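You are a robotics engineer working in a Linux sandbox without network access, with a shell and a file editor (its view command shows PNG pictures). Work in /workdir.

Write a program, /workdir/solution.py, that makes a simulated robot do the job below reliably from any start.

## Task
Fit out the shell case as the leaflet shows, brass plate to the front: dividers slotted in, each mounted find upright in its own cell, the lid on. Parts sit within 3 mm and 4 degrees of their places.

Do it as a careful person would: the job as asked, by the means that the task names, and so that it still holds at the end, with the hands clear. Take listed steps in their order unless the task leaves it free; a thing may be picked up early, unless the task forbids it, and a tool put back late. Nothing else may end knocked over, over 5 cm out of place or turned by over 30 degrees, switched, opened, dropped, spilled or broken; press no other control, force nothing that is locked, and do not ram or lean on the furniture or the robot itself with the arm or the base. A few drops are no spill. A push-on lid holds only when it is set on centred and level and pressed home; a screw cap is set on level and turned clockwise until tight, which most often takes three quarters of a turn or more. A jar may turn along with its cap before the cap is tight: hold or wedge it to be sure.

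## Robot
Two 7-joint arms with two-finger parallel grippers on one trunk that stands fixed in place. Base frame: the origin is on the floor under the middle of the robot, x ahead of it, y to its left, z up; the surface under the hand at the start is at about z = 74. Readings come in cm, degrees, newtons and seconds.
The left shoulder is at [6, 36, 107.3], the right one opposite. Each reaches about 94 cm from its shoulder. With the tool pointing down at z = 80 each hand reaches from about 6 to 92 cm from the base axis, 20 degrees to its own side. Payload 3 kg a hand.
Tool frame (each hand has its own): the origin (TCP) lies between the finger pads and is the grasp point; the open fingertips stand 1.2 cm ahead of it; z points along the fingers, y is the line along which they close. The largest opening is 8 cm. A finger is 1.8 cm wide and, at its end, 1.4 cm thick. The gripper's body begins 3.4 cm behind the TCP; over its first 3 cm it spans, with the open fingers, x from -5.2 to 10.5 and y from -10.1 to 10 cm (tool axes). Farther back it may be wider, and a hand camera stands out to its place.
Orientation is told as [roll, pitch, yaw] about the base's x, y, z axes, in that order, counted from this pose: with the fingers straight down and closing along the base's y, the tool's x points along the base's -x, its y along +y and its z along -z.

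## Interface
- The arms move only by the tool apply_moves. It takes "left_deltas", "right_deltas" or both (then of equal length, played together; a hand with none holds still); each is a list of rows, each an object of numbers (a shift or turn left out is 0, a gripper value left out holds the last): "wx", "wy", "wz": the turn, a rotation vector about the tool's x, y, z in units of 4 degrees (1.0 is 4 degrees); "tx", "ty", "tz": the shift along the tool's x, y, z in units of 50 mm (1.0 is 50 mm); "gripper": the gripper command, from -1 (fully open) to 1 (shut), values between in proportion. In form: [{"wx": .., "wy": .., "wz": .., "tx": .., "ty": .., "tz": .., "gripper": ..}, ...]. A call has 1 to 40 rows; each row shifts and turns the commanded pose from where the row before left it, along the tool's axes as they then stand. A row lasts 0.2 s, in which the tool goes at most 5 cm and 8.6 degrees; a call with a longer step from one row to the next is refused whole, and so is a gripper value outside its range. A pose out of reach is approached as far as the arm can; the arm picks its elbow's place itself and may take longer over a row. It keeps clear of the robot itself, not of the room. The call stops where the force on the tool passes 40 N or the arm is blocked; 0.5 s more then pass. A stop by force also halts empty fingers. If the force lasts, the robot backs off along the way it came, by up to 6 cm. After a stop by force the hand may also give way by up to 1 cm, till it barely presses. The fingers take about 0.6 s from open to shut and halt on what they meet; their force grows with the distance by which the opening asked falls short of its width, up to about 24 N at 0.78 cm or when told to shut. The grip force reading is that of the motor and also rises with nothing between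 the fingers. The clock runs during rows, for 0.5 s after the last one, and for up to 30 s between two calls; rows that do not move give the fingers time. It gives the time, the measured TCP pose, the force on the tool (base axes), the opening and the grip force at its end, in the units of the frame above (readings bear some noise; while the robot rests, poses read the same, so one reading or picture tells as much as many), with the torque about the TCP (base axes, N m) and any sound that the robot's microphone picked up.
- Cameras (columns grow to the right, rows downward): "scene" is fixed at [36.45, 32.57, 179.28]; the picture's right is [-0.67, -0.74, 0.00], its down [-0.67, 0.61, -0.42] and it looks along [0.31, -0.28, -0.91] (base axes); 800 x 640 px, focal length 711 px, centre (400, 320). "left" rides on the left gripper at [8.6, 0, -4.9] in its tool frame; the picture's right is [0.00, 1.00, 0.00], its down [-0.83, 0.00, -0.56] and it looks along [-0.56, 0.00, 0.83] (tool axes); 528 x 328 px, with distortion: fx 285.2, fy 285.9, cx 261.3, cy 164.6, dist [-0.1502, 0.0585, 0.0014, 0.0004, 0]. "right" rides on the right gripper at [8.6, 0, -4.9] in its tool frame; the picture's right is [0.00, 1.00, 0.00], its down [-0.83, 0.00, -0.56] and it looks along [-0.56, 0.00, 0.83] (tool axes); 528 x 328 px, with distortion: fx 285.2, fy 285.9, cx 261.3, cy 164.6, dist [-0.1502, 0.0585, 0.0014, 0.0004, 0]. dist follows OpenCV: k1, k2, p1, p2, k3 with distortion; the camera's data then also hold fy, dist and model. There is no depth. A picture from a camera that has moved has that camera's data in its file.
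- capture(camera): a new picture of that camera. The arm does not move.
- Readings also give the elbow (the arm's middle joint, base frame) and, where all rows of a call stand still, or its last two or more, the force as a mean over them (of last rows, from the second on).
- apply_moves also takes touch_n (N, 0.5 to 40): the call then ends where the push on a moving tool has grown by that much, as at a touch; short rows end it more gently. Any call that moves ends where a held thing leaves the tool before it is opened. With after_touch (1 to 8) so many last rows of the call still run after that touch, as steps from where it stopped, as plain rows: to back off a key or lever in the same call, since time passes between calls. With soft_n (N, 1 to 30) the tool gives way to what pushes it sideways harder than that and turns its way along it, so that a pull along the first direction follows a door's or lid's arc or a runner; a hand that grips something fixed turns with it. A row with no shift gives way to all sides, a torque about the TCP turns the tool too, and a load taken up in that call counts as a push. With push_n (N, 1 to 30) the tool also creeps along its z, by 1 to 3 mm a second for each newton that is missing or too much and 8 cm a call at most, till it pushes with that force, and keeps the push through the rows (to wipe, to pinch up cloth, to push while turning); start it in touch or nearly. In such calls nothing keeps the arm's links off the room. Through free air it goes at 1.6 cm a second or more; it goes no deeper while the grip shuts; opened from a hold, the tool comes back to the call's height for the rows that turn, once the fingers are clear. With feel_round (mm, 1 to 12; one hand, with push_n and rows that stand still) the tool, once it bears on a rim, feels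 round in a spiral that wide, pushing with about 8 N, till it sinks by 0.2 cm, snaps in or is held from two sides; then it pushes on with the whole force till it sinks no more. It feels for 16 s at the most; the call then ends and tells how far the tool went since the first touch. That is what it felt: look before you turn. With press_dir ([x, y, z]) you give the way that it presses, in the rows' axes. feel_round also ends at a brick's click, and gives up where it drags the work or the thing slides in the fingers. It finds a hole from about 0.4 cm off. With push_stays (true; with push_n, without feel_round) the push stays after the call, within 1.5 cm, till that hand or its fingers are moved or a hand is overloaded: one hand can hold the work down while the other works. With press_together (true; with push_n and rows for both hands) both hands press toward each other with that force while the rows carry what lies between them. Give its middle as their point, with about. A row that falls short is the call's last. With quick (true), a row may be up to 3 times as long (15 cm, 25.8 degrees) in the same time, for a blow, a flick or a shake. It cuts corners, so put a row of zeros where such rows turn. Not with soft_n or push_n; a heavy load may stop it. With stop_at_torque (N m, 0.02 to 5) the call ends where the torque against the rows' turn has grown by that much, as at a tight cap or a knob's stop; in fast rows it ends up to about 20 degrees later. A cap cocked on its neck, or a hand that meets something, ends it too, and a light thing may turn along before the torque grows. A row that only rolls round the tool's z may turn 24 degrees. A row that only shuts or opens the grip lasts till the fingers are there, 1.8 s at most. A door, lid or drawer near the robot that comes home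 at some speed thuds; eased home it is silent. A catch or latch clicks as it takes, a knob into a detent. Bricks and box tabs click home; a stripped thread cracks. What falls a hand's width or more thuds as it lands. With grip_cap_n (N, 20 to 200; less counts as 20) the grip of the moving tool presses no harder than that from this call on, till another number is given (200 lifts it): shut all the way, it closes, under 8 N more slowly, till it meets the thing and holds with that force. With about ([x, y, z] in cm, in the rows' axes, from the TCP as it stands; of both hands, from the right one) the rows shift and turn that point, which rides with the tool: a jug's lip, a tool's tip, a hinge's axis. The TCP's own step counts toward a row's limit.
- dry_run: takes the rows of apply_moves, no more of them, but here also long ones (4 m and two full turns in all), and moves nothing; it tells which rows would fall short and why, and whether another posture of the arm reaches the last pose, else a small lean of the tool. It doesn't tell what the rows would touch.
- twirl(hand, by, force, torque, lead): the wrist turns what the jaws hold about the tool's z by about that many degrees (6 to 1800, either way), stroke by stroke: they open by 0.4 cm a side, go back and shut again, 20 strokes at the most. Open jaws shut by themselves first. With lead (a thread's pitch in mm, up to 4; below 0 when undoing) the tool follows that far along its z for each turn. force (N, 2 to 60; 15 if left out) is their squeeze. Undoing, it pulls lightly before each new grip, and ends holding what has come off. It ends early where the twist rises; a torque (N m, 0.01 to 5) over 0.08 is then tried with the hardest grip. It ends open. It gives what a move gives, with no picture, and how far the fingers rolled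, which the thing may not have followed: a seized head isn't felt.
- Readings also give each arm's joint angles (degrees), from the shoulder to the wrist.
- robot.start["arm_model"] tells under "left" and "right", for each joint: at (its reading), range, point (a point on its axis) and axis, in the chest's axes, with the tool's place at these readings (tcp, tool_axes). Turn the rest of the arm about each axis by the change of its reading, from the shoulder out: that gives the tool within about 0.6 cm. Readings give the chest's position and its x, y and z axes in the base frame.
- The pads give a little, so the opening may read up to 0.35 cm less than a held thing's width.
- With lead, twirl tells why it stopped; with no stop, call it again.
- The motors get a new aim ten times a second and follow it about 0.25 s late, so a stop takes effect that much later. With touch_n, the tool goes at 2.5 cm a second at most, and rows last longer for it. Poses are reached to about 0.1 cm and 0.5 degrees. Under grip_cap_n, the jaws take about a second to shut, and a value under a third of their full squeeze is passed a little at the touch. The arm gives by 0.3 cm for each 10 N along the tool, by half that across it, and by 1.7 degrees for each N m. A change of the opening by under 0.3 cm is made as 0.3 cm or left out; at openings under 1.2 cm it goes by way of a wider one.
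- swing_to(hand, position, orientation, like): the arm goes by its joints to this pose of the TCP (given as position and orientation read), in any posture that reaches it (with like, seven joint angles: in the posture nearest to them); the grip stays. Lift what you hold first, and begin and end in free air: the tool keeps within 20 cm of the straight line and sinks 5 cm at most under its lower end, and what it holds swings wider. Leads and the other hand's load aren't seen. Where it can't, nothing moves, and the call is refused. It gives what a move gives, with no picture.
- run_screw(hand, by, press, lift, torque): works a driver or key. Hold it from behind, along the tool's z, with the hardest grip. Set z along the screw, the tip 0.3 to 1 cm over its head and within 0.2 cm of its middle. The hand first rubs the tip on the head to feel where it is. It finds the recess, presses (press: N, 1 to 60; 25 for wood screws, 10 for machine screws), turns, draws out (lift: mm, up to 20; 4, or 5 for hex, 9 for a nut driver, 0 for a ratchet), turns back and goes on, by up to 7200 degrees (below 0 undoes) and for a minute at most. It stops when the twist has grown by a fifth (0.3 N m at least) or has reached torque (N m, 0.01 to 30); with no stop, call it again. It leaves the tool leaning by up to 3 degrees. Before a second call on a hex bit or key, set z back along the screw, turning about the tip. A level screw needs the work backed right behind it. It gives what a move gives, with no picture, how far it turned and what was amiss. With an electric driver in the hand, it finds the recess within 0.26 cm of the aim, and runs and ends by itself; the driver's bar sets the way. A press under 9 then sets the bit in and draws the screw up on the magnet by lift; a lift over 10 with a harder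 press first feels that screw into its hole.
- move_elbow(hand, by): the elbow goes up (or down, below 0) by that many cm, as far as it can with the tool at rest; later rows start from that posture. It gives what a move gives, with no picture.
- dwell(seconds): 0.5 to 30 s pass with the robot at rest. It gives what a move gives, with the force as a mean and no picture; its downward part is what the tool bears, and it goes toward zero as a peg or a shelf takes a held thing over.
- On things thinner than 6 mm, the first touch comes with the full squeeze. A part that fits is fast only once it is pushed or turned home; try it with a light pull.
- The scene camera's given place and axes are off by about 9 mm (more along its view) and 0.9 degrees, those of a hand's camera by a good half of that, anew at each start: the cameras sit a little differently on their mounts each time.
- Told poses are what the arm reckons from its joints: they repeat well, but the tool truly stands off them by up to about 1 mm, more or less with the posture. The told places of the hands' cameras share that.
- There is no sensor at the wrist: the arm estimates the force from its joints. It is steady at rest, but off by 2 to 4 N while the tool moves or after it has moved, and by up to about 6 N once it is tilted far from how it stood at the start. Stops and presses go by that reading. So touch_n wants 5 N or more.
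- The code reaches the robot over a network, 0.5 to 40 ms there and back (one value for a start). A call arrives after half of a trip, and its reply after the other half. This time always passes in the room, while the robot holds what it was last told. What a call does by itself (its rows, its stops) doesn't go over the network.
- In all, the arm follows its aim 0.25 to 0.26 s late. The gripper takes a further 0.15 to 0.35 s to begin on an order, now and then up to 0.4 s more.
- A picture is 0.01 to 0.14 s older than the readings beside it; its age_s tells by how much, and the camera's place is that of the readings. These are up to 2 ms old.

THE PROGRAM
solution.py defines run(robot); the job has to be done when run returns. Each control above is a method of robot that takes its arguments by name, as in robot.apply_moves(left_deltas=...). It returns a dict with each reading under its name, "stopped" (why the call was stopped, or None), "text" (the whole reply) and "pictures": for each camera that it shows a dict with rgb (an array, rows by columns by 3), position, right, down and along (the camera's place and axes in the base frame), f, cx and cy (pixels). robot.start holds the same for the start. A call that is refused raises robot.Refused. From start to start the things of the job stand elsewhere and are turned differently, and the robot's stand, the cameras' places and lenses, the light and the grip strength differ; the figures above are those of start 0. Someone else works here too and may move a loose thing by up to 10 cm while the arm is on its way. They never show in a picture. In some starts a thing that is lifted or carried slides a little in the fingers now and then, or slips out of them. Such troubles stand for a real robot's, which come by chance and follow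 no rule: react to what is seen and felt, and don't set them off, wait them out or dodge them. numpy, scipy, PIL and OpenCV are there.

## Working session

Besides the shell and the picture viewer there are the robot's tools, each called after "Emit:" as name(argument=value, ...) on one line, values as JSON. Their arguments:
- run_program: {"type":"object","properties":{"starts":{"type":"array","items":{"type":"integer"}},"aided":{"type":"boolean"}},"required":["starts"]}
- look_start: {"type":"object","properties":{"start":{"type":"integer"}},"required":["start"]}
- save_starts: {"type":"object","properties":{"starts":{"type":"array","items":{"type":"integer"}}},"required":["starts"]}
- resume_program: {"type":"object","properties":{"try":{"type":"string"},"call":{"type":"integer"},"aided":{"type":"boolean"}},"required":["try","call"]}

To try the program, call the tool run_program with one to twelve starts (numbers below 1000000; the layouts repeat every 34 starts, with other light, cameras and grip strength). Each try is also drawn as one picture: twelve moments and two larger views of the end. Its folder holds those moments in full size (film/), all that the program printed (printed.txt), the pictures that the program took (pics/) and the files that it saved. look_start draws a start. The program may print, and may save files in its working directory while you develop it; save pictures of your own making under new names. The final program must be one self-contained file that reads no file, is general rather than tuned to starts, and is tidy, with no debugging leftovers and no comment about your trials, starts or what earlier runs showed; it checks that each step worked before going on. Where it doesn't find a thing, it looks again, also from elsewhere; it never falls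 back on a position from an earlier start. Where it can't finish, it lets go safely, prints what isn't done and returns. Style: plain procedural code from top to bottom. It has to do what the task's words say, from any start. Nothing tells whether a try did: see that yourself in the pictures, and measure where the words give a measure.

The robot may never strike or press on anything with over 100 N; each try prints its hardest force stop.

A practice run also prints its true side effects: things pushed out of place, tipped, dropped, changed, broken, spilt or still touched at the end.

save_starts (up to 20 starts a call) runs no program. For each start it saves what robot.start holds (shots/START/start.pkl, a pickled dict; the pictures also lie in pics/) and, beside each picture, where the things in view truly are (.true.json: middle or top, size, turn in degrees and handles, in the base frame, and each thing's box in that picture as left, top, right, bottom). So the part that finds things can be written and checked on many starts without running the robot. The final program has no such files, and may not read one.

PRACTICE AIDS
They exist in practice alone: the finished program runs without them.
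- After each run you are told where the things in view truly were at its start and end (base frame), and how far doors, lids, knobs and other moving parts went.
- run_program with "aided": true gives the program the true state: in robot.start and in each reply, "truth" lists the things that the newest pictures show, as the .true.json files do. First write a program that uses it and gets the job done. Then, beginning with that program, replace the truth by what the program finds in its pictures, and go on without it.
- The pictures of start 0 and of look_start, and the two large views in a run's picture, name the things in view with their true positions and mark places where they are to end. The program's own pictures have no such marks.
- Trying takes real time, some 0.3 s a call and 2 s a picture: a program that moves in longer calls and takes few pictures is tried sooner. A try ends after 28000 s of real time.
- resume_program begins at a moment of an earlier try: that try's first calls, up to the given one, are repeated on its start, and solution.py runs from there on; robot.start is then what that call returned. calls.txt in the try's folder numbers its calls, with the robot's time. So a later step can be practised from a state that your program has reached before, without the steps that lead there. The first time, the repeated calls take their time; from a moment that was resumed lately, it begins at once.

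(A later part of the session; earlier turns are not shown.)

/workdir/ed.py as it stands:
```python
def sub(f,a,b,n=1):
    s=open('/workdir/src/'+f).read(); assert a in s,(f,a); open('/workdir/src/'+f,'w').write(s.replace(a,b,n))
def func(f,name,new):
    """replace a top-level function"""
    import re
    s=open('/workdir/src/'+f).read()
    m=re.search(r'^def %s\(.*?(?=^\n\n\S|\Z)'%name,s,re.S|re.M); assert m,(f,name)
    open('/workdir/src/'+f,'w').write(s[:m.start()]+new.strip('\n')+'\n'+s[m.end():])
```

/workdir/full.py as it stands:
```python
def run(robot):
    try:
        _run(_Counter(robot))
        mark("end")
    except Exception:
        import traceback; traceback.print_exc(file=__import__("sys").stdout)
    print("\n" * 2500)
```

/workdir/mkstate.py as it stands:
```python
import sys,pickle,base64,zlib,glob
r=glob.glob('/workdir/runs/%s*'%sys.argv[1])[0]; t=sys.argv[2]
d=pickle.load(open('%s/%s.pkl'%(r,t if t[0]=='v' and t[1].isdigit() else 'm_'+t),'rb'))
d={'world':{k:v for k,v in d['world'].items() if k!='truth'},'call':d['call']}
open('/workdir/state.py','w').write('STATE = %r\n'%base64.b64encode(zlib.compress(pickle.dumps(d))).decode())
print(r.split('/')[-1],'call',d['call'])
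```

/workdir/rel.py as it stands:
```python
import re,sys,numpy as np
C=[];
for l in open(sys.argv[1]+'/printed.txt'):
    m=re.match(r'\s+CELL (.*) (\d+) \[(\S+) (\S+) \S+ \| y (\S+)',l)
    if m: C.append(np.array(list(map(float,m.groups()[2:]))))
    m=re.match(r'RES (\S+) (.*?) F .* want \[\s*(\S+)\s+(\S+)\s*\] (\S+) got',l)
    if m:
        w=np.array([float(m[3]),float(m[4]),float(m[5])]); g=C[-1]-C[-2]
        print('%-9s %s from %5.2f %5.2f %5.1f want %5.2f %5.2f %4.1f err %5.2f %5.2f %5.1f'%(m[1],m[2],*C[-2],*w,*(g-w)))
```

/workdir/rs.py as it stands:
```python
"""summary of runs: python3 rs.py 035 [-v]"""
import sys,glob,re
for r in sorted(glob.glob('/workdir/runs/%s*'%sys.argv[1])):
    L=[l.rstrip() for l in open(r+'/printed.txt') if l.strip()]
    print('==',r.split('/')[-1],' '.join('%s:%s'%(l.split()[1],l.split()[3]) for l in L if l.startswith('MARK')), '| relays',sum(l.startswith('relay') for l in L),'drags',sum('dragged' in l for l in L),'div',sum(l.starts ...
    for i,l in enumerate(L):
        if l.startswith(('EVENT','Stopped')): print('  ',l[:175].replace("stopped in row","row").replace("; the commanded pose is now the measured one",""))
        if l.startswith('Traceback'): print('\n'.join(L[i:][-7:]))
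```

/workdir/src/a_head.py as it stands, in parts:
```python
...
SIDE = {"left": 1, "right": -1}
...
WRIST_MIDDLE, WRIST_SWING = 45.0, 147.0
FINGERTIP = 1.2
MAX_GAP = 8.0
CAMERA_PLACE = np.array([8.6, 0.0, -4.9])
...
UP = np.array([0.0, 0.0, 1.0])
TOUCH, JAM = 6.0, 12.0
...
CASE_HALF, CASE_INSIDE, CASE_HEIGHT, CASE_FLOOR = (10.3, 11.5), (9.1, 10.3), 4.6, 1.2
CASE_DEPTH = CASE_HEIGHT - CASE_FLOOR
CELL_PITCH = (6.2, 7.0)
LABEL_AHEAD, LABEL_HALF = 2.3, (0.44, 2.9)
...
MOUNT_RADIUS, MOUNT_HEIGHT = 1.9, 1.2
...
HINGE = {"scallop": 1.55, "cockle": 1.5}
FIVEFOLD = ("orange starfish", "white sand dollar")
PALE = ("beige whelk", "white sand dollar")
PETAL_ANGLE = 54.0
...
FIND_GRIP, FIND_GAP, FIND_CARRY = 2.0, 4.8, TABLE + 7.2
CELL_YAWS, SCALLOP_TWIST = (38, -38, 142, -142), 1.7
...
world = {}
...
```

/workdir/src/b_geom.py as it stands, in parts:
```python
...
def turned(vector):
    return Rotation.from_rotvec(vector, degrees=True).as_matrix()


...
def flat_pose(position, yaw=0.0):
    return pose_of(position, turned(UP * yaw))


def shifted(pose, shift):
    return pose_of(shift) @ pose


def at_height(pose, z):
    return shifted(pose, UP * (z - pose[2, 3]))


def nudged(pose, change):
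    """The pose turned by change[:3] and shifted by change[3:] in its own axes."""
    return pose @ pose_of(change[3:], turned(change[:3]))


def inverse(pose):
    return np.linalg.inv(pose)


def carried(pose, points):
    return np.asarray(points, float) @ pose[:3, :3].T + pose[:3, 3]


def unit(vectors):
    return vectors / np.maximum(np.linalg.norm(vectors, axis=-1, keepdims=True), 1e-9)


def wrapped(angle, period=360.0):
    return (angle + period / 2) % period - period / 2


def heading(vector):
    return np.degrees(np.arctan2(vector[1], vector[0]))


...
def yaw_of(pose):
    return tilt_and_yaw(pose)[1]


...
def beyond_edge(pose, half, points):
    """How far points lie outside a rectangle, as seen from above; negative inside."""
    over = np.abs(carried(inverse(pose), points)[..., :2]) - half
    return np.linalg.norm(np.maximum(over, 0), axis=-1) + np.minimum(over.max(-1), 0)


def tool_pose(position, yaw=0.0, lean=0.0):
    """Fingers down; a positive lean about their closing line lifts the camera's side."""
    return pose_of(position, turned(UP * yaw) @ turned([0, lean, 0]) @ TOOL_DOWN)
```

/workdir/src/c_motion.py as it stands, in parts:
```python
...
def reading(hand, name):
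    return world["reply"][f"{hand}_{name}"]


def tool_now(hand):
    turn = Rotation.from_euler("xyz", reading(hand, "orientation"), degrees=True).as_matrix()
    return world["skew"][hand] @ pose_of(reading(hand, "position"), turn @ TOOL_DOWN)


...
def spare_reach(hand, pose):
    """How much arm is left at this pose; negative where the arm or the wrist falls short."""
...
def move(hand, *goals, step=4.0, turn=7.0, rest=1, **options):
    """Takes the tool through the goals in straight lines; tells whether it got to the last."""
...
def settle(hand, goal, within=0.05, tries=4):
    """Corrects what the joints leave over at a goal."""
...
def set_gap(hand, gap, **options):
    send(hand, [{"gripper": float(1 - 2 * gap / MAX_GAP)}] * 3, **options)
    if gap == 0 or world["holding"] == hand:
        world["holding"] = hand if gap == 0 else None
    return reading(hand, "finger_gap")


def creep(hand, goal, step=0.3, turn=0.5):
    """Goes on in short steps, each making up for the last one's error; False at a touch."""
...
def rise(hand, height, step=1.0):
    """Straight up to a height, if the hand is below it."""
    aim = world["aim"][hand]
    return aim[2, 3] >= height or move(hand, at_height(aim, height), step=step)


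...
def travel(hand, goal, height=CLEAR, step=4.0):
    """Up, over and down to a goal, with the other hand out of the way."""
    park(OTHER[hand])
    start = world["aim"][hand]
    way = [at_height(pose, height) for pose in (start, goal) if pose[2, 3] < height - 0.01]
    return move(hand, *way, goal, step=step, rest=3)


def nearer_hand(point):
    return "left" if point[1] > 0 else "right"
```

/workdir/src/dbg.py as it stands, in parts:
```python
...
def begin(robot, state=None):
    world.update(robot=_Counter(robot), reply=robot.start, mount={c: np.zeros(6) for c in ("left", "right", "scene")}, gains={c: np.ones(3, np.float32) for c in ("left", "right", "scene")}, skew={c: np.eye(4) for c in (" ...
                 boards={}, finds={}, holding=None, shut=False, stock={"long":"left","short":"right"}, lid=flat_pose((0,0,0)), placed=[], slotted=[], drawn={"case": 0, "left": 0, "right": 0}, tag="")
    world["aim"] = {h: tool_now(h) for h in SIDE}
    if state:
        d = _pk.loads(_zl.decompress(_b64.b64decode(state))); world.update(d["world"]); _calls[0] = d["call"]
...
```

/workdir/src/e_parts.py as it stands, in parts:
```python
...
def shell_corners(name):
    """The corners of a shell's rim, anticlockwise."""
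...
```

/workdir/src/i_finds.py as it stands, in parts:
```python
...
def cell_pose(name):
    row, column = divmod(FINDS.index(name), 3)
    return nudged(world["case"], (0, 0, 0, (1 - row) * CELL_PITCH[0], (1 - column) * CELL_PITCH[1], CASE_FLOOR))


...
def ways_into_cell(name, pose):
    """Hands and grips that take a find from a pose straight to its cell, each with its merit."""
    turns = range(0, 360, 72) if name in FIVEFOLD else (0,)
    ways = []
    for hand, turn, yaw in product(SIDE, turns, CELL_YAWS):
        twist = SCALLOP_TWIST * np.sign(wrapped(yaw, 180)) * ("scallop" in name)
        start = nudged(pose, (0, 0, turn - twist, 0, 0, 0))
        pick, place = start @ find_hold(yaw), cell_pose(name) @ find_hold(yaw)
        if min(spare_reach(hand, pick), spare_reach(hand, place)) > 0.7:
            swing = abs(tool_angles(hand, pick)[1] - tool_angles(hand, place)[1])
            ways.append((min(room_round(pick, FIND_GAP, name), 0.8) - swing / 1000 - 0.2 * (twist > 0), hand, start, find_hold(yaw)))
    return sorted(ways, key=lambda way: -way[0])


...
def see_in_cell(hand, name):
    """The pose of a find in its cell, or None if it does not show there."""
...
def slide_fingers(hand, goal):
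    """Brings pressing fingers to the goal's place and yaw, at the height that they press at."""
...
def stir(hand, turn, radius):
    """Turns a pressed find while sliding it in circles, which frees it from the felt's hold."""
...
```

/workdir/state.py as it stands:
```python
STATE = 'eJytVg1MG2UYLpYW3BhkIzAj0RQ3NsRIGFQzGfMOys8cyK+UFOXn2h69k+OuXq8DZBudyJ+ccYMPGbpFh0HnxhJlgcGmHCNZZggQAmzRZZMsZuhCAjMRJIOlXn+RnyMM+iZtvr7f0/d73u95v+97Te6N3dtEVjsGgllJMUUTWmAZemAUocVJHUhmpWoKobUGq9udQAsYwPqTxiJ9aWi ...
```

```bash
cd /workdir
python3 - <<'E'
from ed import *
sub('i_finds.py','''        twist = SCALLOP_TWIST * np.sign(wrapped(yaw, 180)) * ("scallop" in name)
''','''        twist = SCALLOP_TWIST * ("scallop" in name and wrapped(yaw, 180) > 0)
''')
sub('a_head.py','CELL_PITCH = (6.2, 7.0)','CELL_PITCH, CELL_HALF = (6.2, 7.0), (2.9, 3.3)')
sub('a_head.py','FINGERTIP = 1.2\n','FINGERTIP, FINGER_HALF, FINGER_THICK, FINGER_STRAIGHT, FINGER_FLARE = 1.2, 0.88, 1.52, 1.8, 0.58\n')
sub('a_head.py','PALE = (','STEEP = ("green sea glass", "blue sea glass", "beige whelk")\nPALE = (')
E
cat > e21.py <<'E'
def finger_room(name, point, way):
    """How far from a point, along a level way, a finger's pad may stand in the find's cell."""
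    flare = FINGER_FLARE * (CASE_DEPTH - MOUNT_HEIGHT - FINGER_STRAIGHT) * (name in STEEP)
    distances = np.arange(0, 2.6, 0.02)
    fits = np.ones(len(distances), bool)
    for side, (pose, half, thick) in product((-1, 1), ((cell_pose(name), CELL_HALF, FINGER_THICK), (world["case"], CASE_INSIDE, FINGER_THICK + flare))):
        fits &= beyond_edge(pose, half, point + np.outer(distances + thick, way) + side * FINGER_HALF * np.cross(UP, way)) < -0.1
    return distances[fits].max(initial=0)
def finger_place(name, pose, way):
    """How far from a find's middle, along a level way, a pad bears well: on a dome's flank, or beside a steep shell."""
    way = way @ pose[:3, :3]
    if name in STEEP:
        return (shell_corners(name) @ way).max() + 0.12 + 0.08 * ("whelk" in name)
    return 0.8 + 0.3 * way[0] * (name.split()[-1] in HINGE)
def press(name,start,goal,hold_of,gap):
    H=CASE_DEPTH+FINGERTIP+0.3
    holds=[hold_of(H,y) for y in (90,-90)]
    hand,hold=max(product(SIDE,holds),key=lambda way:min(spare_reach(way[0],e@way[1]) for e in (start,goal)))
    travel(hand,shifted(start@hold,UP)); set_gap(hand,gap)
    move(hand,start@hold,step=0.3,touch_n=TOUCH); settle(hand,start@hold)
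    ok=creep(hand,at_height(start@hold,start[2,3]+2.4+FINGERTIP),0.5)
    if ok: move(hand,at_height(world["aim"][hand],start[2,3]+0.7+FINGERTIP),step=0.1,touch_n=TOUCH)
    pressed=inverse(start)@tool_now(hand)
    move(hand,shifted(world["aim"][hand],(0.15 if "whelk" in name and pressed[2,3]>2.7 or not ok else -0.3)*UP),step=0.15)
    return hand,pressed
def push(name,pose,target,extra=0):
    cell=cell_pose(name)
    start=flat_pose((*pose[:2,3],cell[2,3]),yaw_of(pose)); shift=(target-start[:3,3])*(1,1,0); shift=shift+extra*unit(shift)
    goal=shifted(start,shift)
    opts=[]
    for k in range(-60,61,4):
        d=turned(UP*k)@unit(shift)
        need,room=finger_place(name,start,-d),finger_room(name,start[:3,3],-d)
        front=finger_room(name,goal[:3,3],d)
        short=max(0,need-room)+max(0,finger_place(name,start,d)+0.1-front)
        opts.append((np.cos(np.radians(k))-2*short,k,d,min(need,room),front,short))
    _,k,d,back,front,short=max(opts,key=lambda o:o[0])
    dl=d@start[:3,:3]
    hand,pressed=press(name,start,goal,lambda H,y:tool_pose(dl*(front-back)/2+UP*H,heading(dl)+y),back+front)
    f=reading(hand,"wrist_force")
    slide_fingers(hand,goal@pressed); s=world["reply"]["stopped"]
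    move(hand,shifted(world["aim"][hand],0.8*UP),step=0.15); rise(hand,FIND_CARRY)
    return hand,"k %3d b %.2f f %.2f sh %.2f tips %.2f %s F %s"%(k,back,front,short,pressed[2,3]-1.2,"J" if s else " ",f)
def twist(name,pose,turn,mode):
    cell=cell_pose(name)
    start=flat_pose((*pose[:2,3],cell[2,3]),yaw_of(pose)); goal=nudged(start,(0,0,turn,0,0,0))
    opts=[]
    for a in ([90] if name not in STEEP else range(0,180,4)):
        d=turned(UP*a)@start[:3,0]
        need=[finger_place(name,start,s*d) for s in (-1,1)]; room=[finger_room(name,start[:3,3],s*d) for s in (-1,1)]
        opts.append((min(np.subtract(room,need)),a,d,need))
    spare,a,d,need=max(opts,key=lambda o:o[0])
    dl=d@start[:3,:3]; mid=dl*(need[1]-need[0])/2+(0.3*(name.split()[-1] in HINGE),0,0)
    hand,pressed=press(name,start,goal,lambda H,y:tool_pose(mid+UP*H,heading(dl)+y),sum(need))
    ok=stir(hand,turn,np.clip(spare,0.1,0.35))
    slide_fingers(hand,goal@pressed)
    move(hand,shifted(world["aim"][hand],0.8*UP),step=0.15); rise(hand,FIND_CARRY)
    return hand,"a %3d spare %.2f gap %.2f tips %.2f %s F"%(a,spare,sum(need),pressed[2,3]-1.2," " if ok else "J")
def run(robot):
  try:
    begin(robot, STATE)
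    k=0
    for name in ("green sea glass","blue sea glass","beige whelk","brown cockle","purple scallop"):
      hand=nearer_hand(cell_pose(name)[:3,3]); pose=see_in_cell(hand,name)
      for turn in ([0]*5+[4,-4,-4,4] if name in STEEP else [0]*3+[4,-4,-4,4]):
        k+=1
        a=np.radians([180,0,90,270,45,225,135,315,20,200,110][k%11]); target=carried(cell_pose(name),np.array([np.cos(a),np.sin(a),0])*0.22*(turn==0))
        if turn: target=pose[:3,3]
        hand,txt=twist(name,pose,turn,0) if turn else push(name,pose,target)
        new=see_in_cell(hand,name)
        R=inverse(cell_pose(name))[:3,:3]
        print("RES",name[:7].replace(" ","_"),txt," at want",(R@(target-pose[:3,3]))[:2],turn,"got")
        pose=new
  except Exception:
    import traceback; traceback.print_exc(file=__import__("sys").stdout)
  print("\n"*2500)
E
python3 mkstate.py 039_start9 placed; ./mk.sh state.py e21.py; sed -i 's/(.\*?) F .\* want/(.*?) F.* want/' rel.py
```

```text
039_start9 call 593
```

Emit:
resume_program(try="039_start9", call=593, aided=false)

```text
start 9: the program ran to its end; ended at 2221 s after 805 calls; force stops 1, the hardest at 40 N; side effects: none; picture: runs/040_start9/film.png
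truly, at the start (base frame, cm): long divider middle [81.7, 27.1, 76.1], turned -93.0 degrees; short divider middle [82.6, -28.5, 76.1], turned -90.0 degrees; long divider middle [86.5, 26.8, 76.1], turned -93.0 degrees; short divider middle [87.4, -28.5, 76.1], turned -90.0 degrees; mounted pink scallop middle [64.9, -37.3, 75.8], turned 24.0 degrees; mounted green sea glass middle [54.6, -21.9, 75.3], turned -104.0 degrees; mounted white sand dollar middle [75.8, -28.5, 75.7], turned -90.0 degrees; mounted brown cockle middle [58.5, -35.3, 75.9], turned -80.0 degrees; mounted orange starfish middle [75.1, -18.7, 75.8], turned -54.0 degrees; mounted purple scallop middle [60.8, -28.5, 75.8], turned -44.0 degrees; mounted blue sea glass middle [74.9, -37.8, 75.6], turned -169.0 degrees; mounted beige whelk middle [66.7, -20.6, 76.1], turned -6.0 degrees; mounted yellow cockle middle [68.3, -28.5, 75.9], turned -113.0 degrees; glazed case lid middle [65.3, 27.9, 76.5], turned 178.0 degrees; shell case middle [73.8, -0.5, 76.3], turned -90.0 degrees; mounted shell board middle [72.8, -28.5, 74.8], turned -90.0 degrees
truly, at the end (base frame, cm): long divider middle [68.6, -0.2, 76.5], turned -90.0 degrees; short divider middle [65.5, 3.3, 76.5], turned 0.0 degrees; long divider middle [62.4, -0.2, 76.5], turned -90.0 degrees; short divider middle [65.5, -3.7, 76.5], turned 0.0 degrees; mounted pink scallop middle [71.6, 6.9, 76.2], turned -91.0 degrees; mounted green sea glass middle [71.6, -0.3, 76.0], turned -90.0 degrees; mounted white sand dollar middle [71.7, -7.3, 76.1], turned -91.0 degrees; mounted brown cockle middle [66.2, 7.6, 76.3], turned -96.0 degrees; mounted orange starfish middle [65.4, -0.4, 76.2], turned -19.0 degrees; mounted purple scallop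 middle [66.4, -7.3, 76.2], turned -80.0 degrees; mounted blue sea glass middle [59.3, 6.7, 76.0], turned -83.0 degrees; mounted beige whelk middle [59.5, -0.3, 76.5], turned -88.0 degrees; mounted yellow cockle middle [59.1, -7.3, 76.3], turned -90.0 degrees; glazed case lid middle [63.0, 28.0, 76.5], turned 178.0 degrees; shell case middle [65.5, -0.2, 76.3], turned -90.0 degrees; mounted shell board middle [70.1, -28.5, 74.8], turned -90.0 degrees
```

```bash
cd /workdir; python3 rs.py 040; python3 rel.py runs/040_start9
```

```text
== 040_start9  | relays 0 drags 0 div 0 gauges 0 lid 0
   EVENT call 818 t=1254 left [59.43 7.04 77.50 | y 142.90 t -0.20 -0.10] gap 2.69 row 6 (left hand): the force on the tool passed its limit at 40 N (the readings are 
green_s   k -48 b 1.60 f 1.68 sh 0.03 tips 1.08   from -0.18  0.07  -0.4 want  0.40 -0.07  0.0 err -0.14 -0.15  -1.1
green_s   k  28 b 1.40 f 1.64 sh 0.07 tips 1.08   from  0.08 -0.15  -1.5 want -0.08  0.37  0.0 err -0.06 -0.15  -1.3
green_s   k  24 b 1.57 f 1.52 sh 0.04 tips 1.07   from -0.06  0.07  -2.9 want  0.06 -0.29  0.0 err  0.09 -0.16  -1.1
green_s   k -36 b 1.52 f 1.18 sh 0.10 tips 1.08   from  0.09 -0.38  -4.0 want  0.07  0.53  0.0 err  0.06 -0.14   4.5
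green_s   k  28 b 1.13 f 1.62 sh 0.06 tips 1.05   from  0.22  0.01   0.6 want -0.38 -0.17  0.0 err  0.01  0.07   0.6
green_s   a 124 spare 0.14 gap 3.12 tips 1.06   from -0.15 -0.09   1.1 want  0.00  0.00  4.0 err  0.05 -0.03  -4.3
green_s   a 124 spare 0.12 gap 3.12 tips 1.09   from -0.10 -0.12   0.8 want  0.00  0.00 -4.0 err -0.01  0.02   3.5
green_s   a 128 spare 0.12 gap 3.04 tips 1.10   from -0.11 -0.10   0.3 want  0.00  0.00 -4.0 err -0.03  0.04   3.7
green_s   a 124 spare 0.16 gap 3.12 tips 1.10   from -0.14 -0.06  -0.0 want  0.00  0.00  4.0 err  0.04  0.03  -3.5
blue_se   k -52 b 1.01 f 1.62 sh 0.00 tips 1.16   from -0.04 -0.09   0.9 want -0.03  0.30  0.0 err  0.08 -0.21   0.9
blue_se   k  48 b 1.49 f 1.16 sh 0.01 tips 1.10   from  0.01  0.00   1.8 want -0.23 -0.00  0.0 err  0.10 -0.03   0.7
blue_se   k  48 b 1.11 f 1.58 sh 0.03 tips 1.10 J from -0.12 -0.03   2.5 want  0.34  0.03  0.0 err -0.32  0.00  -0.1
blue_se   k -20 b 1.00 f 1.56 sh 0.00 tips 1.10   from -0.10 -0.00   2.5 want  0.10  0.22  0.0 err  0.11  0.05   1.6
blue_se   k -32 b 1.42 f 1.34 sh 0.03 tips 1.12   from  0.11  0.27   4.0 want -0.11 -0.49  0.0 err -0.13  0.15   1.8
blue_se   a  44 spare 0.31 gap 2.49 tips 1.08   from -0.13 -0.07   5.9 want  0.00  0.00  4.0 err  0.09 -0.14  -3.4
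blue_se   a  44 spare 0.41 gap 2.49 tips 1.12 J from -0.04 -0.21   6.5 want  0.00  0.00 -4.0 err -0.04  0.15   5.0
blue_se   a  40 spare 0.31 gap 2.43 tips 1.12   from -0.08 -0.06   7.5 want  0.00  0.00 -4.0 err  0.03  0.03   3.3
blue_se   a  40 spare 0.26 gap 2.43 tips 1.11   from -0.05 -0.03   6.8 want  0.00  0.00  4.0 err  0.07 -0.07  -3.2
beige_w   k -28 b 0.90 f 1.04 sh 0.00 tips 1.13   from -0.10 -0.08  -0.2 want  0.31  0.15  0.0 err  0.03 -0.09   1.6
beige_w   k  -8 b 0.95 f 0.82 sh 0.17 tips 1.12   from  0.24 -0.02   1.4 want -0.45 -0.05  0.0 err -0.03  0.04  -1.6
beige_w   k   4 b 1.64 f 1.44 sh 0.11 tips 1.11   from -0.24 -0.03  -0.2 want  0.17  0.24  0.0 err -0.16 -0.15   1.5
beige_w   k  24 b 1.33 f 1.78 sh 0.00 tips 1.10   from -0.23  0.06   1.3 want  0.01 -0.06  0.0 err -0.02  0.09  -2.0
beige_w   k  12 b 0.80 f 1.04 sh 0.13 tips 1.11   from -0.24  0.09  -0.7 want  0.46 -0.09  0.0 err  0.05 -0.10   2.7
beige_w   a  48 spare 0.13 gap 2.77 tips 1.10   from  0.27 -0.10   2.0 want  0.00  0.00  4.0 err  0.01 -0.04  -3.4
beige_w   a  48 spare 0.13 gap 2.77 tips 1.12   from  0.28 -0.14   2.6 want  0.00  0.00 -4.0 err -0.04 -0.02   3.2
beige_w   a  48 spare 0.15 gap 2.77 tips 1.11   from  0.24 -0.16   1.8 want  0.00  0.00 -4.0 err  0.01  0.00   4.1
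beige_w   a  48 spare 0.15 gap 2.77 tips 1.11   from  0.25 -0.16   1.9 want  0.00  0.00  4.0 err -0.04  0.06  -3.3
brown_c   k   0 b 0.84 f 1.42 sh 0.00 tips 1.86 J from -0.12 -0.07   0.1 want -0.03  0.23  0.0 err -0.03  0.01  -2.8
brown_c   k   0 b 0.58 f 1.30 sh 0.00 tips 1.95   from -0.18  0.17  -2.6 want  0.33 -0.33  0.0 err  0.14 -0.13  -1.0
brown_c   k   0 b 0.88 f 1.48 sh 0.00 tips 1.76   from  0.29 -0.29  -3.6 want -0.08  0.37  0.0 err -0.03  0.25  -1.3
brown_c   a  90 spare 0.48 gap 1.60 tips 2.03   from  0.18  0.33  -4.9 want  0.00  0.00  4.0 err  0.37  0.13  -3.6
brown_c   a  90 spare 0.36 gap 1.60 tips 2.06   from  0.55  0.46  -4.5 want  0.00  0.00 -4.0 err -0.10  0.13   2.6
brown_c   a  90 spare 0.20 gap 1.60 tips 2.04   from  0.45  0.59  -5.9 want  0.00  0.00 -4.0 err  0.19  0.19   4.2
brown_c   a  90 spare 0.02 gap 1.60 tips 2.06   from  0.64  0.78  -5.6 want  0.00  0.00  4.0 err  0.05  0.04  -3.5
purple_   k   0 b 0.87 f 1.32 sh 0.00 tips 1.91   from  0.04  0.04  -1.1 want -0.04  0.18  0.0 err -0.04  0.06   0.4
purple_   k   0 b 0.77 f 1.38 sh 0.00 tips 1.99   from -0.04  0.28  -0.8 want  0.04 -0.50  0.0 err -0.03 -0.14  -0.7
purple_   k   0 b 0.71 f 1.38 sh 0.00 tips 1.98   from -0.03 -0.36  -1.4 want  0.19  0.51  0.0 err  0.06  0.11  -0.1
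purple_   a  90 spare 0.58 gap 1.60 tips 2.01   from  0.22  0.26  -1.5 want  0.00  0.00  4.0 err  0.55 -0.08   2.5
purple_   a  90 spare 0.62 gap 1.60 tips 1.98   from  0.77  0.18   5.0 want  0.00  0.00 -4.0 err  0.24 -0.14   5.9
purple_   a  90 spare 0.74 gap 1.60 tips 2.01   from  1.01  0.04   6.9 want  0.00  0.00 -4.0 err -0.01 -0.06   4.0
purple_   a  90 spare 0.76 gap 1.60 tips 2.00   from  1.00 -0.02   6.9 want  0.00  0.00  4.0 err -0.02  0.00  -0.9
```

```bash
cd /workdir && ls && wc -l src/*.py dbg.py && cat mk.sh full.py && cat src/a_head.py src/b_geom.py src/c_motion.py
```

```text
__pycache__
cam.py
chk.py
data.py
dragstat.py
dstat.py
dstat2.py
dv.py
e1.py
e10.py
e11.py
e12.py
e13.py
e14.py
e15.py
e16.py
e17.py
e18.py
e19.py
e2.py
e20.py
e21.py
e3.py
e4.py
e5.py
e6.py
e7.py
e8.py
e9.py
ed.py
firststat.py
fit0.py
full.py
lf.py
lib0.py
m0_left.npy
m0_right.npy
mk.sh
mkstate.py
mont.py
old_case_part.txt
p.py
pics
rel.py
rs.py
runs
shots
solution.py
src
start0
state.py
t1.py
t10.py
t11.py
t12.py
t13.py
t14.py
t15.py
t16.py
t17.py
t18.py
t19.py
t2.py
t20.py
t21.py
t22.py
t23.py
t24.py
t25.py
t26.py
t3.py
t4.py
t5.py
t6.py
t7.py
t8.py
t9.py
tr.py
v
  102 src/a_head.py
   85 src/b_geom.py
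  131 src/c_motion.py
  176 src/d_vision.py
   62 src/dbg.py
  192 src/e_parts.py
  129 src/f_survey.py
  237 src/g_looks.py
  153 src/h_dividers.py
  308 src/i_finds.py
  104 src/j_lid.py
   90 src/k_main.py
 1769 totalwc: dbg.py: No such file or directory
```

```bash
cd /workdir && cat src/i_finds.py src/k_main.py
```

```text
# ---------------------------------------------------------------- the finds

def cell_pose(name):
    row, column = divmod(FINDS.index(name), 3)
    return nudged(world["case"], (0, 0, 0, (1 - row) * CELL_PITCH[0], (1 - column) * CELL_PITCH[1], CASE_FLOOR))


def nearest_board(point):
    return min(world["boards"].values(), key=lambda board: beyond_edge(board, BOARD_HALF, point))


def off_board(pose):
    return beyond_edge(nearest_board(pose[:3, 3]), BOARD_HALF, pose[:3, 3])


def resting(pose):
    """How a find lies at this place: on a board, on the table, or leaning on a board's edge."""
    point, board = pose[:3, 3], nearest_board(pose[:3, 3])
    over = off_board(pose)
    if beyond_edge(world["case"], CASE_INSIDE, point) < 0:
        return flat_pose((*point[:2], TABLE + CASE_FLOOR), yaw_of(pose))
    if over < 0 or over > MOUNT_RADIUS:
        return flat_pose((*point[:2], TABLE + BOARD_THICK * (over < 0)), yaw_of(pose))
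    downhill = unit(np.array([beyond_edge(board, BOARD_HALF, point + 0.01 * axis) - over for axis in np.eye(3)]))
    slope = np.arctan(BOARD_THICK / (over + 0.95 * MOUNT_RADIUS))
    return pose_of((*point[:2], TABLE + MOUNT_RADIUS * np.sin(slope)),
                   turned(np.degrees(slope) * np.cross(UP, downhill)) @ turned(UP * yaw_of(pose)))


def measure_find(view, name, pose):
    """A find's pose from a view from above, if it is there."""
    for _ in range(2):
        pose = fit_outline([view], resting(pose), round_outline(name), (0, 0, 0, 1, 1, 0), (12, 8, 6))[0]
        pose, share = fit_find(view, name, pose, find_outline(name))
    print("   measure", name, view["n"], ps(pose), round(share, 2), "off %.1f" % off_board(pose))
    return resting(pose) if share > 0.55 else None


def locate_find(name):
    """Looks at a loose find from above, seeking it first if need be; notes its neighbours too."""
    for _ in range(4):
        if name not in world["finds"]:
            world["finds"][name] = seek(f"the {name}", "right", beside_case("right"),
                                        lambda view: note_finds(view).get(name))
        rough = world["finds"].pop(name)
        view = look_from_above(nearer_hand(rough[:3, 3]), rough[:3, 3])
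        if name in note_finds(view) and apart(world["finds"][name], rough)[0] < 1.5:
            pose = measure_find(view, name, world["finds"].pop(name))
            if pose is not None:
                world["finds"][name] = pose
                return pose
    raise Trouble(f"the {name} cannot be made out")


def find_hold(yaw):
    return tool_pose(UP * FIND_GRIP, yaw)


def ways_into_cell(name, pose):
    """Hands and grips that take a find from a pose straight to its cell, each with its merit."""
    turns = range(0, 360, 72) if name in FIVEFOLD else (0,)
    ways = []
    for hand, turn, yaw in product(SIDE, turns, CELL_YAWS):
        twist = SCALLOP_TWIST * ("scallop" in name and wrapped(yaw, 180) > 0)
        start = nudged(pose, (0, 0, turn - twist, 0, 0, 0))
        pick, place = start @ find_hold(yaw), cell_pose(name) @ find_hold(yaw)
        if min(spare_reach(hand, pick), spare_reach(hand, place)) > 0.7:
            swing = abs(tool_angles(hand, pick)[1] - tool_angles(hand, place)[1])
            ways.append((min(room_round(pick, FIND_GAP, name), 0.8) - swing / 1000 - 0.2 * (twist > 0), hand, start, find_hold(yaw)))
    return sorted(ways, key=lambda way: -way[0])


def ease_into_cell(name, pose):
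    """The merit of the best way from a pose to the find's cell; below 0 if there is none."""
    ways = ways_into_cell(name, pose) if tilt_of(pose) < 1 and abs(off_board(pose)) > 0.5 else []
    return ways[0][0] if ways else -1.0


def way_to_free_spot(name, pose):
    """A hand, a grip and a clear spot on a board from which a find can go on to its cell."""
    grips = [(min(room_round(pose @ find_hold(yaw), FIND_GAP, name), 0.8), hand, find_hold(yaw))
             for hand in SIDE for yaw in range(0, 360, 10) if spare_reach(hand, pose @ find_hold(yaw)) > 0.7]
    if not grips:
        raise Trouble(f"the {name} is out of reach")
    _, hand, hold = max(grips, key=lambda grip: grip[0] + 0.02 * (grip[1] == nearer_hand(pose[:3, 3])))
    placers = [each for each in SIDE if any(spare_reach(each, cell_pose(name) @ find_hold(yaw)) > 0.7 for yaw in CELL_YAWS)]
    others = np.array([other[:3, 3] for each, other in world["finds"].items() if each != name] + [(0, 0, 0)])
    board = nearest_board(pose[:3, 3])
    spots = []
    for point in plane_points(nudged(board, (0, 0, 0, -5, 0, BOARD_THICK)), (9.5, 10.5), 0.5).reshape(-1, 3):
        free = min(np.linalg.norm((others - point)[:, :2], axis=1).min(), beyond_edge(world["case"], CASE_HALF, point) + 1.3)
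        onward = any(spare_reach(each, tool_pose(point + UP * FIND_GRIP, bearing(each, point))) > 1.5 for each in placers)
        spots.append((min(free, 6.6) + 2 * (onward and free > 4.8) - 0.01 * np.linalg.norm(point - pose[:3, 3]), point))
    for _, point in sorted(spots, key=lambda spot: -spot[0])[:200]:
        goals = [flat_pose(point, yaw_of(pose) + turn) for turn in sorted(range(-180, 180, 15), key=abs)]
        goals = [goal for goal in goals if spare_reach(hand, goal @ hold) > 0.7 and room_round(goal @ hold, FIND_GAP, name) > 0.35]
        if goals:
            return hand, hold, max(goals, key=lambda goal: min(ease_into_cell(name, goal), 0.5))
    raise Trouble(f"there is no room to set the {name} down")


def take_find(hand, name, pose, hold):
    """Grips a find and lifts it; gives the tool's pose on it, or None if it was not where it had been."""
    set_gap(hand, FIND_GAP)
    hover = pose @ pose_of(UP * 3.0) @ hold
    travel(hand, hover)
    view = look(hand)
    seen, share, _ = fit_outline([view], pose, mount_outline, (0, 0, 0, 0.3, 0.3, 0), (14, 8, 4, 3))
    print("   hover", view["n"], ps(inverse(pose) @ seen), round(share, 2))
    if share < 0.35 or apart(seen, pose)[0] > 0.5:
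        return None
    if not move(hand, seen @ pose_of(UP * 2.5) @ hold, seen @ hold, step=0.5, touch_n=TOUCH):
        st(hand, "touched")
        rise(hand, CLEAR)
        return None
    settle(hand, seen @ hold)
    gap = set_gap(hand, 0)
    st(hand, "gripped")
    if not 3.4 < gap < 4.3:
        set_gap(hand, FIND_GAP)
        rise(hand, CLEAR)
        return None
    grip = inverse(tool_now(hand)) @ seen
    grip[1, 3] = 0
    return inverse(grip) if rise(hand, FIND_CARRY) else None


def set_find_down(hand, hold, spots):
    """Sets the held find on the first of the spots where nothing lies under it."""
    for spot in spots:
        rise(hand, FIND_CARRY)
        travel(hand, at_height(spot @ hold, FIND_CARRY), FIND_CARRY, step=3)
        move(hand, shifted(spot @ hold, -0.2 * UP), step=0.3, touch_n=TOUCH)
        st(hand, "set down")
        if (tool_now(hand) - spot @ hold)[2, 3] < 0.7:
            break
    set_gap(hand, FIND_GAP)
    rise(hand, CLEAR)
    return spot


def lower_into_cell(hand, name, hold):
    """Lets the held find down as far as the fingers fit into its cell, and lets it go."""
    hover_over_case(hand, lambda: cell_pose(name) @ hold, FIND_CARRY, lambda tool: []); pt(name)
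    tips = TIPS_IN_MIDDLE if name == FINDS[4] else TIPS_AT_WALL
    goal = at_height(cell_pose(name) @ hold, TABLE + CASE_FLOOR + tips + FINGERTIP)
    above = at_height(goal, TABLE + CASE_HEIGHT + FINGERTIP + 0.2)
    move(hand, above, step=0.5, touch_n=TOUCH)
    settle(hand, above)
    ok = creep(hand, goal, step=0.4)
    settle(hand, goal, 0.04, 2)
    print("   in cell", ok, ps(hold @ inverse(goal) @ tool_now(hand) @ inverse(hold)), reading(hand, "wrist_force"), reading(hand, "finger_gap"))
    set_gap(hand, max(reading(hand, "finger_gap") + 0.2, 3.86))
    print("   opened", ps(hold @ inverse(goal) @ tool_now(hand) @ inverse(hold)), reading(hand, "wrist_force"), reading(hand, "finger_gap"))
    rise(hand, FIND_CARRY, step=0.4)


def find_in_cell(view, name):
    """A find's pose in its cell, if the view shows it there; its mount is lost in the shade."""
    cell = cell_pose(name)
    points = plane_points(shifted(cell, UP * RIM_HEIGHT), (3.8, 4.2), 0.06)
    colours = top_view(view, points)[0]
    likeness = (np.log(colours.max(-1) + 4) if name in PALE else
                -10 * np.linalg.norm(tints(colours) - FIND_LOOKS[name][:3], axis=-1))

    def rim(x, y):
        beyond = beyond_rim(name, x + 1j * y)
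        return [evenly(np.abs(beyond + 0.2) < 0.17) - evenly(np.abs(beyond - 0.12) < 0.09)]

    scores, _ = pattern_scores(likeness, 0.06, 2.3, rim, range(0, 360, 6))
    scores[beyond_edge(cell, (1.2, 1.6), points) > 0] = -np.inf
    pose = flat_pose((*points.reshape(-1, 3)[scores.argmax(), :2], cell[2, 3]), yaw_of(cell))
    pose, share = fit_find(view, name, pose, shell_outline(name))
    print("   CELL", name, view.get("n"), ps(inverse(cell) @ pose), "score %.2f share %.2f" % (scores.max(), share))
    return pose if share > 0.5 else None


def see_in_cell(hand, name):
    """The pose of a find in its cell, or None if it does not show there."""
    view = look_from_above(hand, cell_pose(name)[:3, 3])
    if not check_case(view):
        see_case(hand)
        view = look_from_above(hand, cell_pose(name)[:3, 3])
    pose = find_in_cell(view, name); pt(name)
    return pose


def slide_fingers(hand, goal):
    """Brings pressing fingers to the goal's place and yaw, at the height that they press at."""
    for gain in (1.0, 0.7, 0.7, 0.7):
        now = tool_now(hand)
        shift, turn = (goal - now)[:3, 3] * (1, 1, 0), wrapped(tool_angles(hand, goal)[1] - tool_angles(hand, now)[1])
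        if np.linalg.norm(shift) < 0.03 and abs(turn) < 0.3:
            return
        aim = shifted(world["aim"][hand], gain * shift) @ flat_pose((0, 0, 0), -gain * turn)
        if not move(hand, aim, step=0.06, rest=2, touch_n=JAM):
            return


def stir(hand, turn, radius):
    """Turns a pressed find while sliding it in circles, which frees it from the felt's hold."""
    count = 12 * int(np.ceil(abs(turn) / 3))
    start = world["aim"][hand]
    way = [shifted(start @ flat_pose((0, 0, 0), -turn * k / count),
                   turned(UP * 30 * k)[:, 0] * radius * min(k / 3, (count - k) / 3, 1)) for k in range(1, count + 1)]
    return move(hand, *way, rest=2, touch_n=JAM)


def drag_find(name, pose):
    """Presses shut fingers on a find and drags it to its place; the tall whelk is pressed beside its shell."""
    cell = cell_pose(name)
    turn = np.clip(-find_error(name, pose)[1], -30, 30)
    turn *= abs(turn) > FIND_TURN_OFF - 1
    start, goal = flat_pose((*pose[:2, 3], cell[2, 3]), yaw_of(pose)), flat_pose(cell[:3, 3], yaw_of(pose) + turn)
    aside = "whelk" in name
    place = np.multiply(BESIDE_WHELK, (np.sign((inverse(start) @ goal)[0, 3]), 1)) * aside
    holds = [tool_pose((*place, CASE_DEPTH + FINGERTIP + 0.3), yaw) for yaw in (0, 180)]
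    hand, hold = max(product(SIDE, holds), key=lambda way: min(spare_reach(way[0], each @ way[1]) for each in (start, goal)))
    travel(hand, shifted(start @ hold, UP))
    set_gap(hand, 0.1)
    move(hand, start @ hold, step=0.3, touch_n=TOUCH)
    settle(hand, start @ hold)
    move(hand, at_height(world["aim"][hand], cell[2, 3] + MOUNT_HEIGHT + FINGERTIP - 0.5), step=0.1, touch_n=TOUCH)
    pressed = inverse(start) @ tool_now(hand)
    if pressed[2, 3] - FINGERTIP < (1.5 if aside else 2.4):
        move(hand, shifted(world["aim"][hand], -0.3 * UP), step=0.15)
        slide_fingers(hand, flat_pose(goal[:3, 3], yaw_of(start)) @ pressed)
        if turn and stir(hand, turn, 0.12 if aside else 0.4):
            slide_fingers(hand, goal @ pressed)
    print("   dragged", hand, "tips %.2f" % (pressed[2, 3] - 1.2), reading(hand, "wrist_force"), world["reply"]["stopped"] or "")
    move(hand, shifted(world["aim"][hand], 0.8 * UP), step=0.15)
    rise(hand, FIND_CARRY)
    return hand


def find_error(name, pose):
    """How far a find lies from the middle of its cell, and by how much it is turned."""
    off = inverse(cell_pose(name)) @ pose
    return np.linalg.norm(off[:2, 3]), wrapped(yaw_of(off), 72 if name in FIVEFOLD else 360)


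def true_up_find(hand, name):
    """Drags a find in its cell till it sits right; False if it is not in its cell."""
    for attempt in range(10):
        pose = see_in_cell(hand, name)
        if pose is None:
            return False
        distance, turn = find_error(name, pose)
        if distance < FIND_OFF + 0.005 * attempt and abs(turn) < FIND_TURN_OFF + 0.1 * attempt:
            return True
        hand = drag_find(name, pose)
    raise Trouble(f"the {name} does not sit right in its cell")


def relay_find(name, pose):
    hand, hold, goal = way_to_free_spot(name, pose)
    print("relay", name, hand, ps(goal))
    try:
        hold = take_find(hand, name, pose, hold)
        if hold is not None:
            world["finds"][name] = set_find_down(hand, hold, [goal, pose])
    except Slipped:
        world["finds"][name] = resting(pose_of(world["slipped_at"]))


def tidy_finds():
    """Sets the finds that hang over a board's edge, or lie off it, flat on the board."""
    for name in FINDS:
        for _ in range(3):
            if name in world["finds"] and off_board(world["finds"][name]) < -1.2:
                break
            pose = locate_find(name)
            if off_board(pose) < -0.7:
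                break
            relay_find(name, pose)


def place_find(name, may_wait=False):
    """Puts a find into its cell; one that has to be set down and gripped anew may wait for more room."""
    for _ in range(8):
        pose = locate_find(name)
        if ease_into_cell(name, pose) < (0.3 if may_wait else 0.1):
            if may_wait:
                return
            relay_find(name, pose)
            continue
        merit, hand, start, hold = ways_into_cell(name, pose)[0]
        print("place", name, hand, "merit %.2f" % merit, "yaw %.0f" % yaw_of(hold @ pose_of((0, 0, 0), TOOL_DOWN)))
        try:
            hold = take_find(hand, name, start, hold)
            if hold is None:
                continue
            del world["finds"][name]
            lower_into_cell(hand, name, hold)
        except Slipped:
            world["finds"][name] = resting(pose_of(world["slipped_at"]))
            continue
        if true_up_find(hand, name):
            world["placed"].append(name)
            return
    raise Trouble(f"the {name} is not in its cell")


def place_finds():
    for may_wait, name in product((True, True, False), FINDS):
        if name not in world["placed"]:
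            place_find(name, may_wait)


# ---------------------------------------------------------------- the job

def look_round():
    """Finds the case, the boards, the lid and the finds, and calibrates both hand cameras."""
    for hand in SIDE:
        park(hand)
    frames = spot_frames(look("scene"))
    world["case"] = frames.get("case", flat_pose((*WORK_MIDDLE, TABLE)))
    world["lid"] = frames.get("lid")
    match_arms({hand: calibrate(hand) for hand in SIDE})
    for hand in SIDE:
        survey(hand)
    if len(world["stock"]) < len(DIVIDER_LENGTH):
        raise Trouble("the dividers are not where their boards are")
    if world["lid"] is None:
        world["lid"] = seek("the lid", "left", beside_case("left"), lid_in)


def draw_work_near():
    distance = min(world["case"][0, 3] - CASE_WORKS_AT, MOST_PULL)
    if distance > 1:
        slide_case(-distance)
    for kind in DIVIDER_LENGTH:
        draw_board_near(kind)


def put_case_back():
    if world["drawn"]["case"] > MAY_STAY + 0.3:
        slide_case(world["drawn"]["case"] - MAY_STAY + 0.2)


def put_work_back():
    put_case_back()
    for hand in [*SIDE] * 3:
        if world["drawn"][hand] > MAY_STAY / 2:
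            slide_board(hand, world["drawn"][hand])


def check_finds():
    for name in FINDS:
        if not true_up_find(nearer_hand(cell_pose(name)[:3, 3]), name):
            world["placed"].remove(name)
            place_find(name)


def do_job():
    look_round(); mark("looked")
    tidy_finds(); mark("tidied")
    draw_work_near(); mark("drawn")
    for slot in SLOTS:
        slot_divider(slot)
    mark("slotted")
    place_finds(); mark("placed")
    put_case_back()
    check_finds(); mark("checked")
    put_lid_on(); mark("shut")


def let_go():
    """Sets down whatever a hand still holds, and clears both hands away."""
    hand = world["holding"]
    if hand is not None:
        move(hand, at_height(world["aim"][hand], TABLE + FINGERTIP), step=0.3, touch_n=TOUCH)
        set_gap(hand, min(reading(hand, "finger_gap") + 0.6, MAX_GAP))
    for hand in SIDE:
        rise(hand, CLEAR + 4)
    for hand in SIDE:
        park(hand)


def undone():
    return ([f"a {slot[0]} divider" for slot in SLOTS if slot not in world["slotted"]]
            + [f"the {name}" for name in FINDS if name not in world["placed"]] + ["the lid"] * (not world["shut"]))


def run(robot):
    cameras = ("scene", *SIDE)
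    world.update(robot=robot, reply=robot.start, holding=None, boards={}, stock={}, finds={},
                 slotted=[], placed=[], shut=False, drawn={"case": 0.0, "left": 0.0, "right": 0.0},
                 mount={camera: np.zeros(6) for camera in cameras}, skew={camera: np.eye(4) for camera in cameras},
                 gains={camera: np.ones(3, np.float32) for camera in cameras})
    world["aim"] = {hand: tool_now(hand) for hand in SIDE}
    for stage in (do_job, put_work_back):
        try:
            stage()
        except (Trouble, robot.Refused) as trouble:
            print(f"Stopped: {trouble}. Not fitted: {', '.join(undone()) or 'nothing'}.")
        let_go()
```

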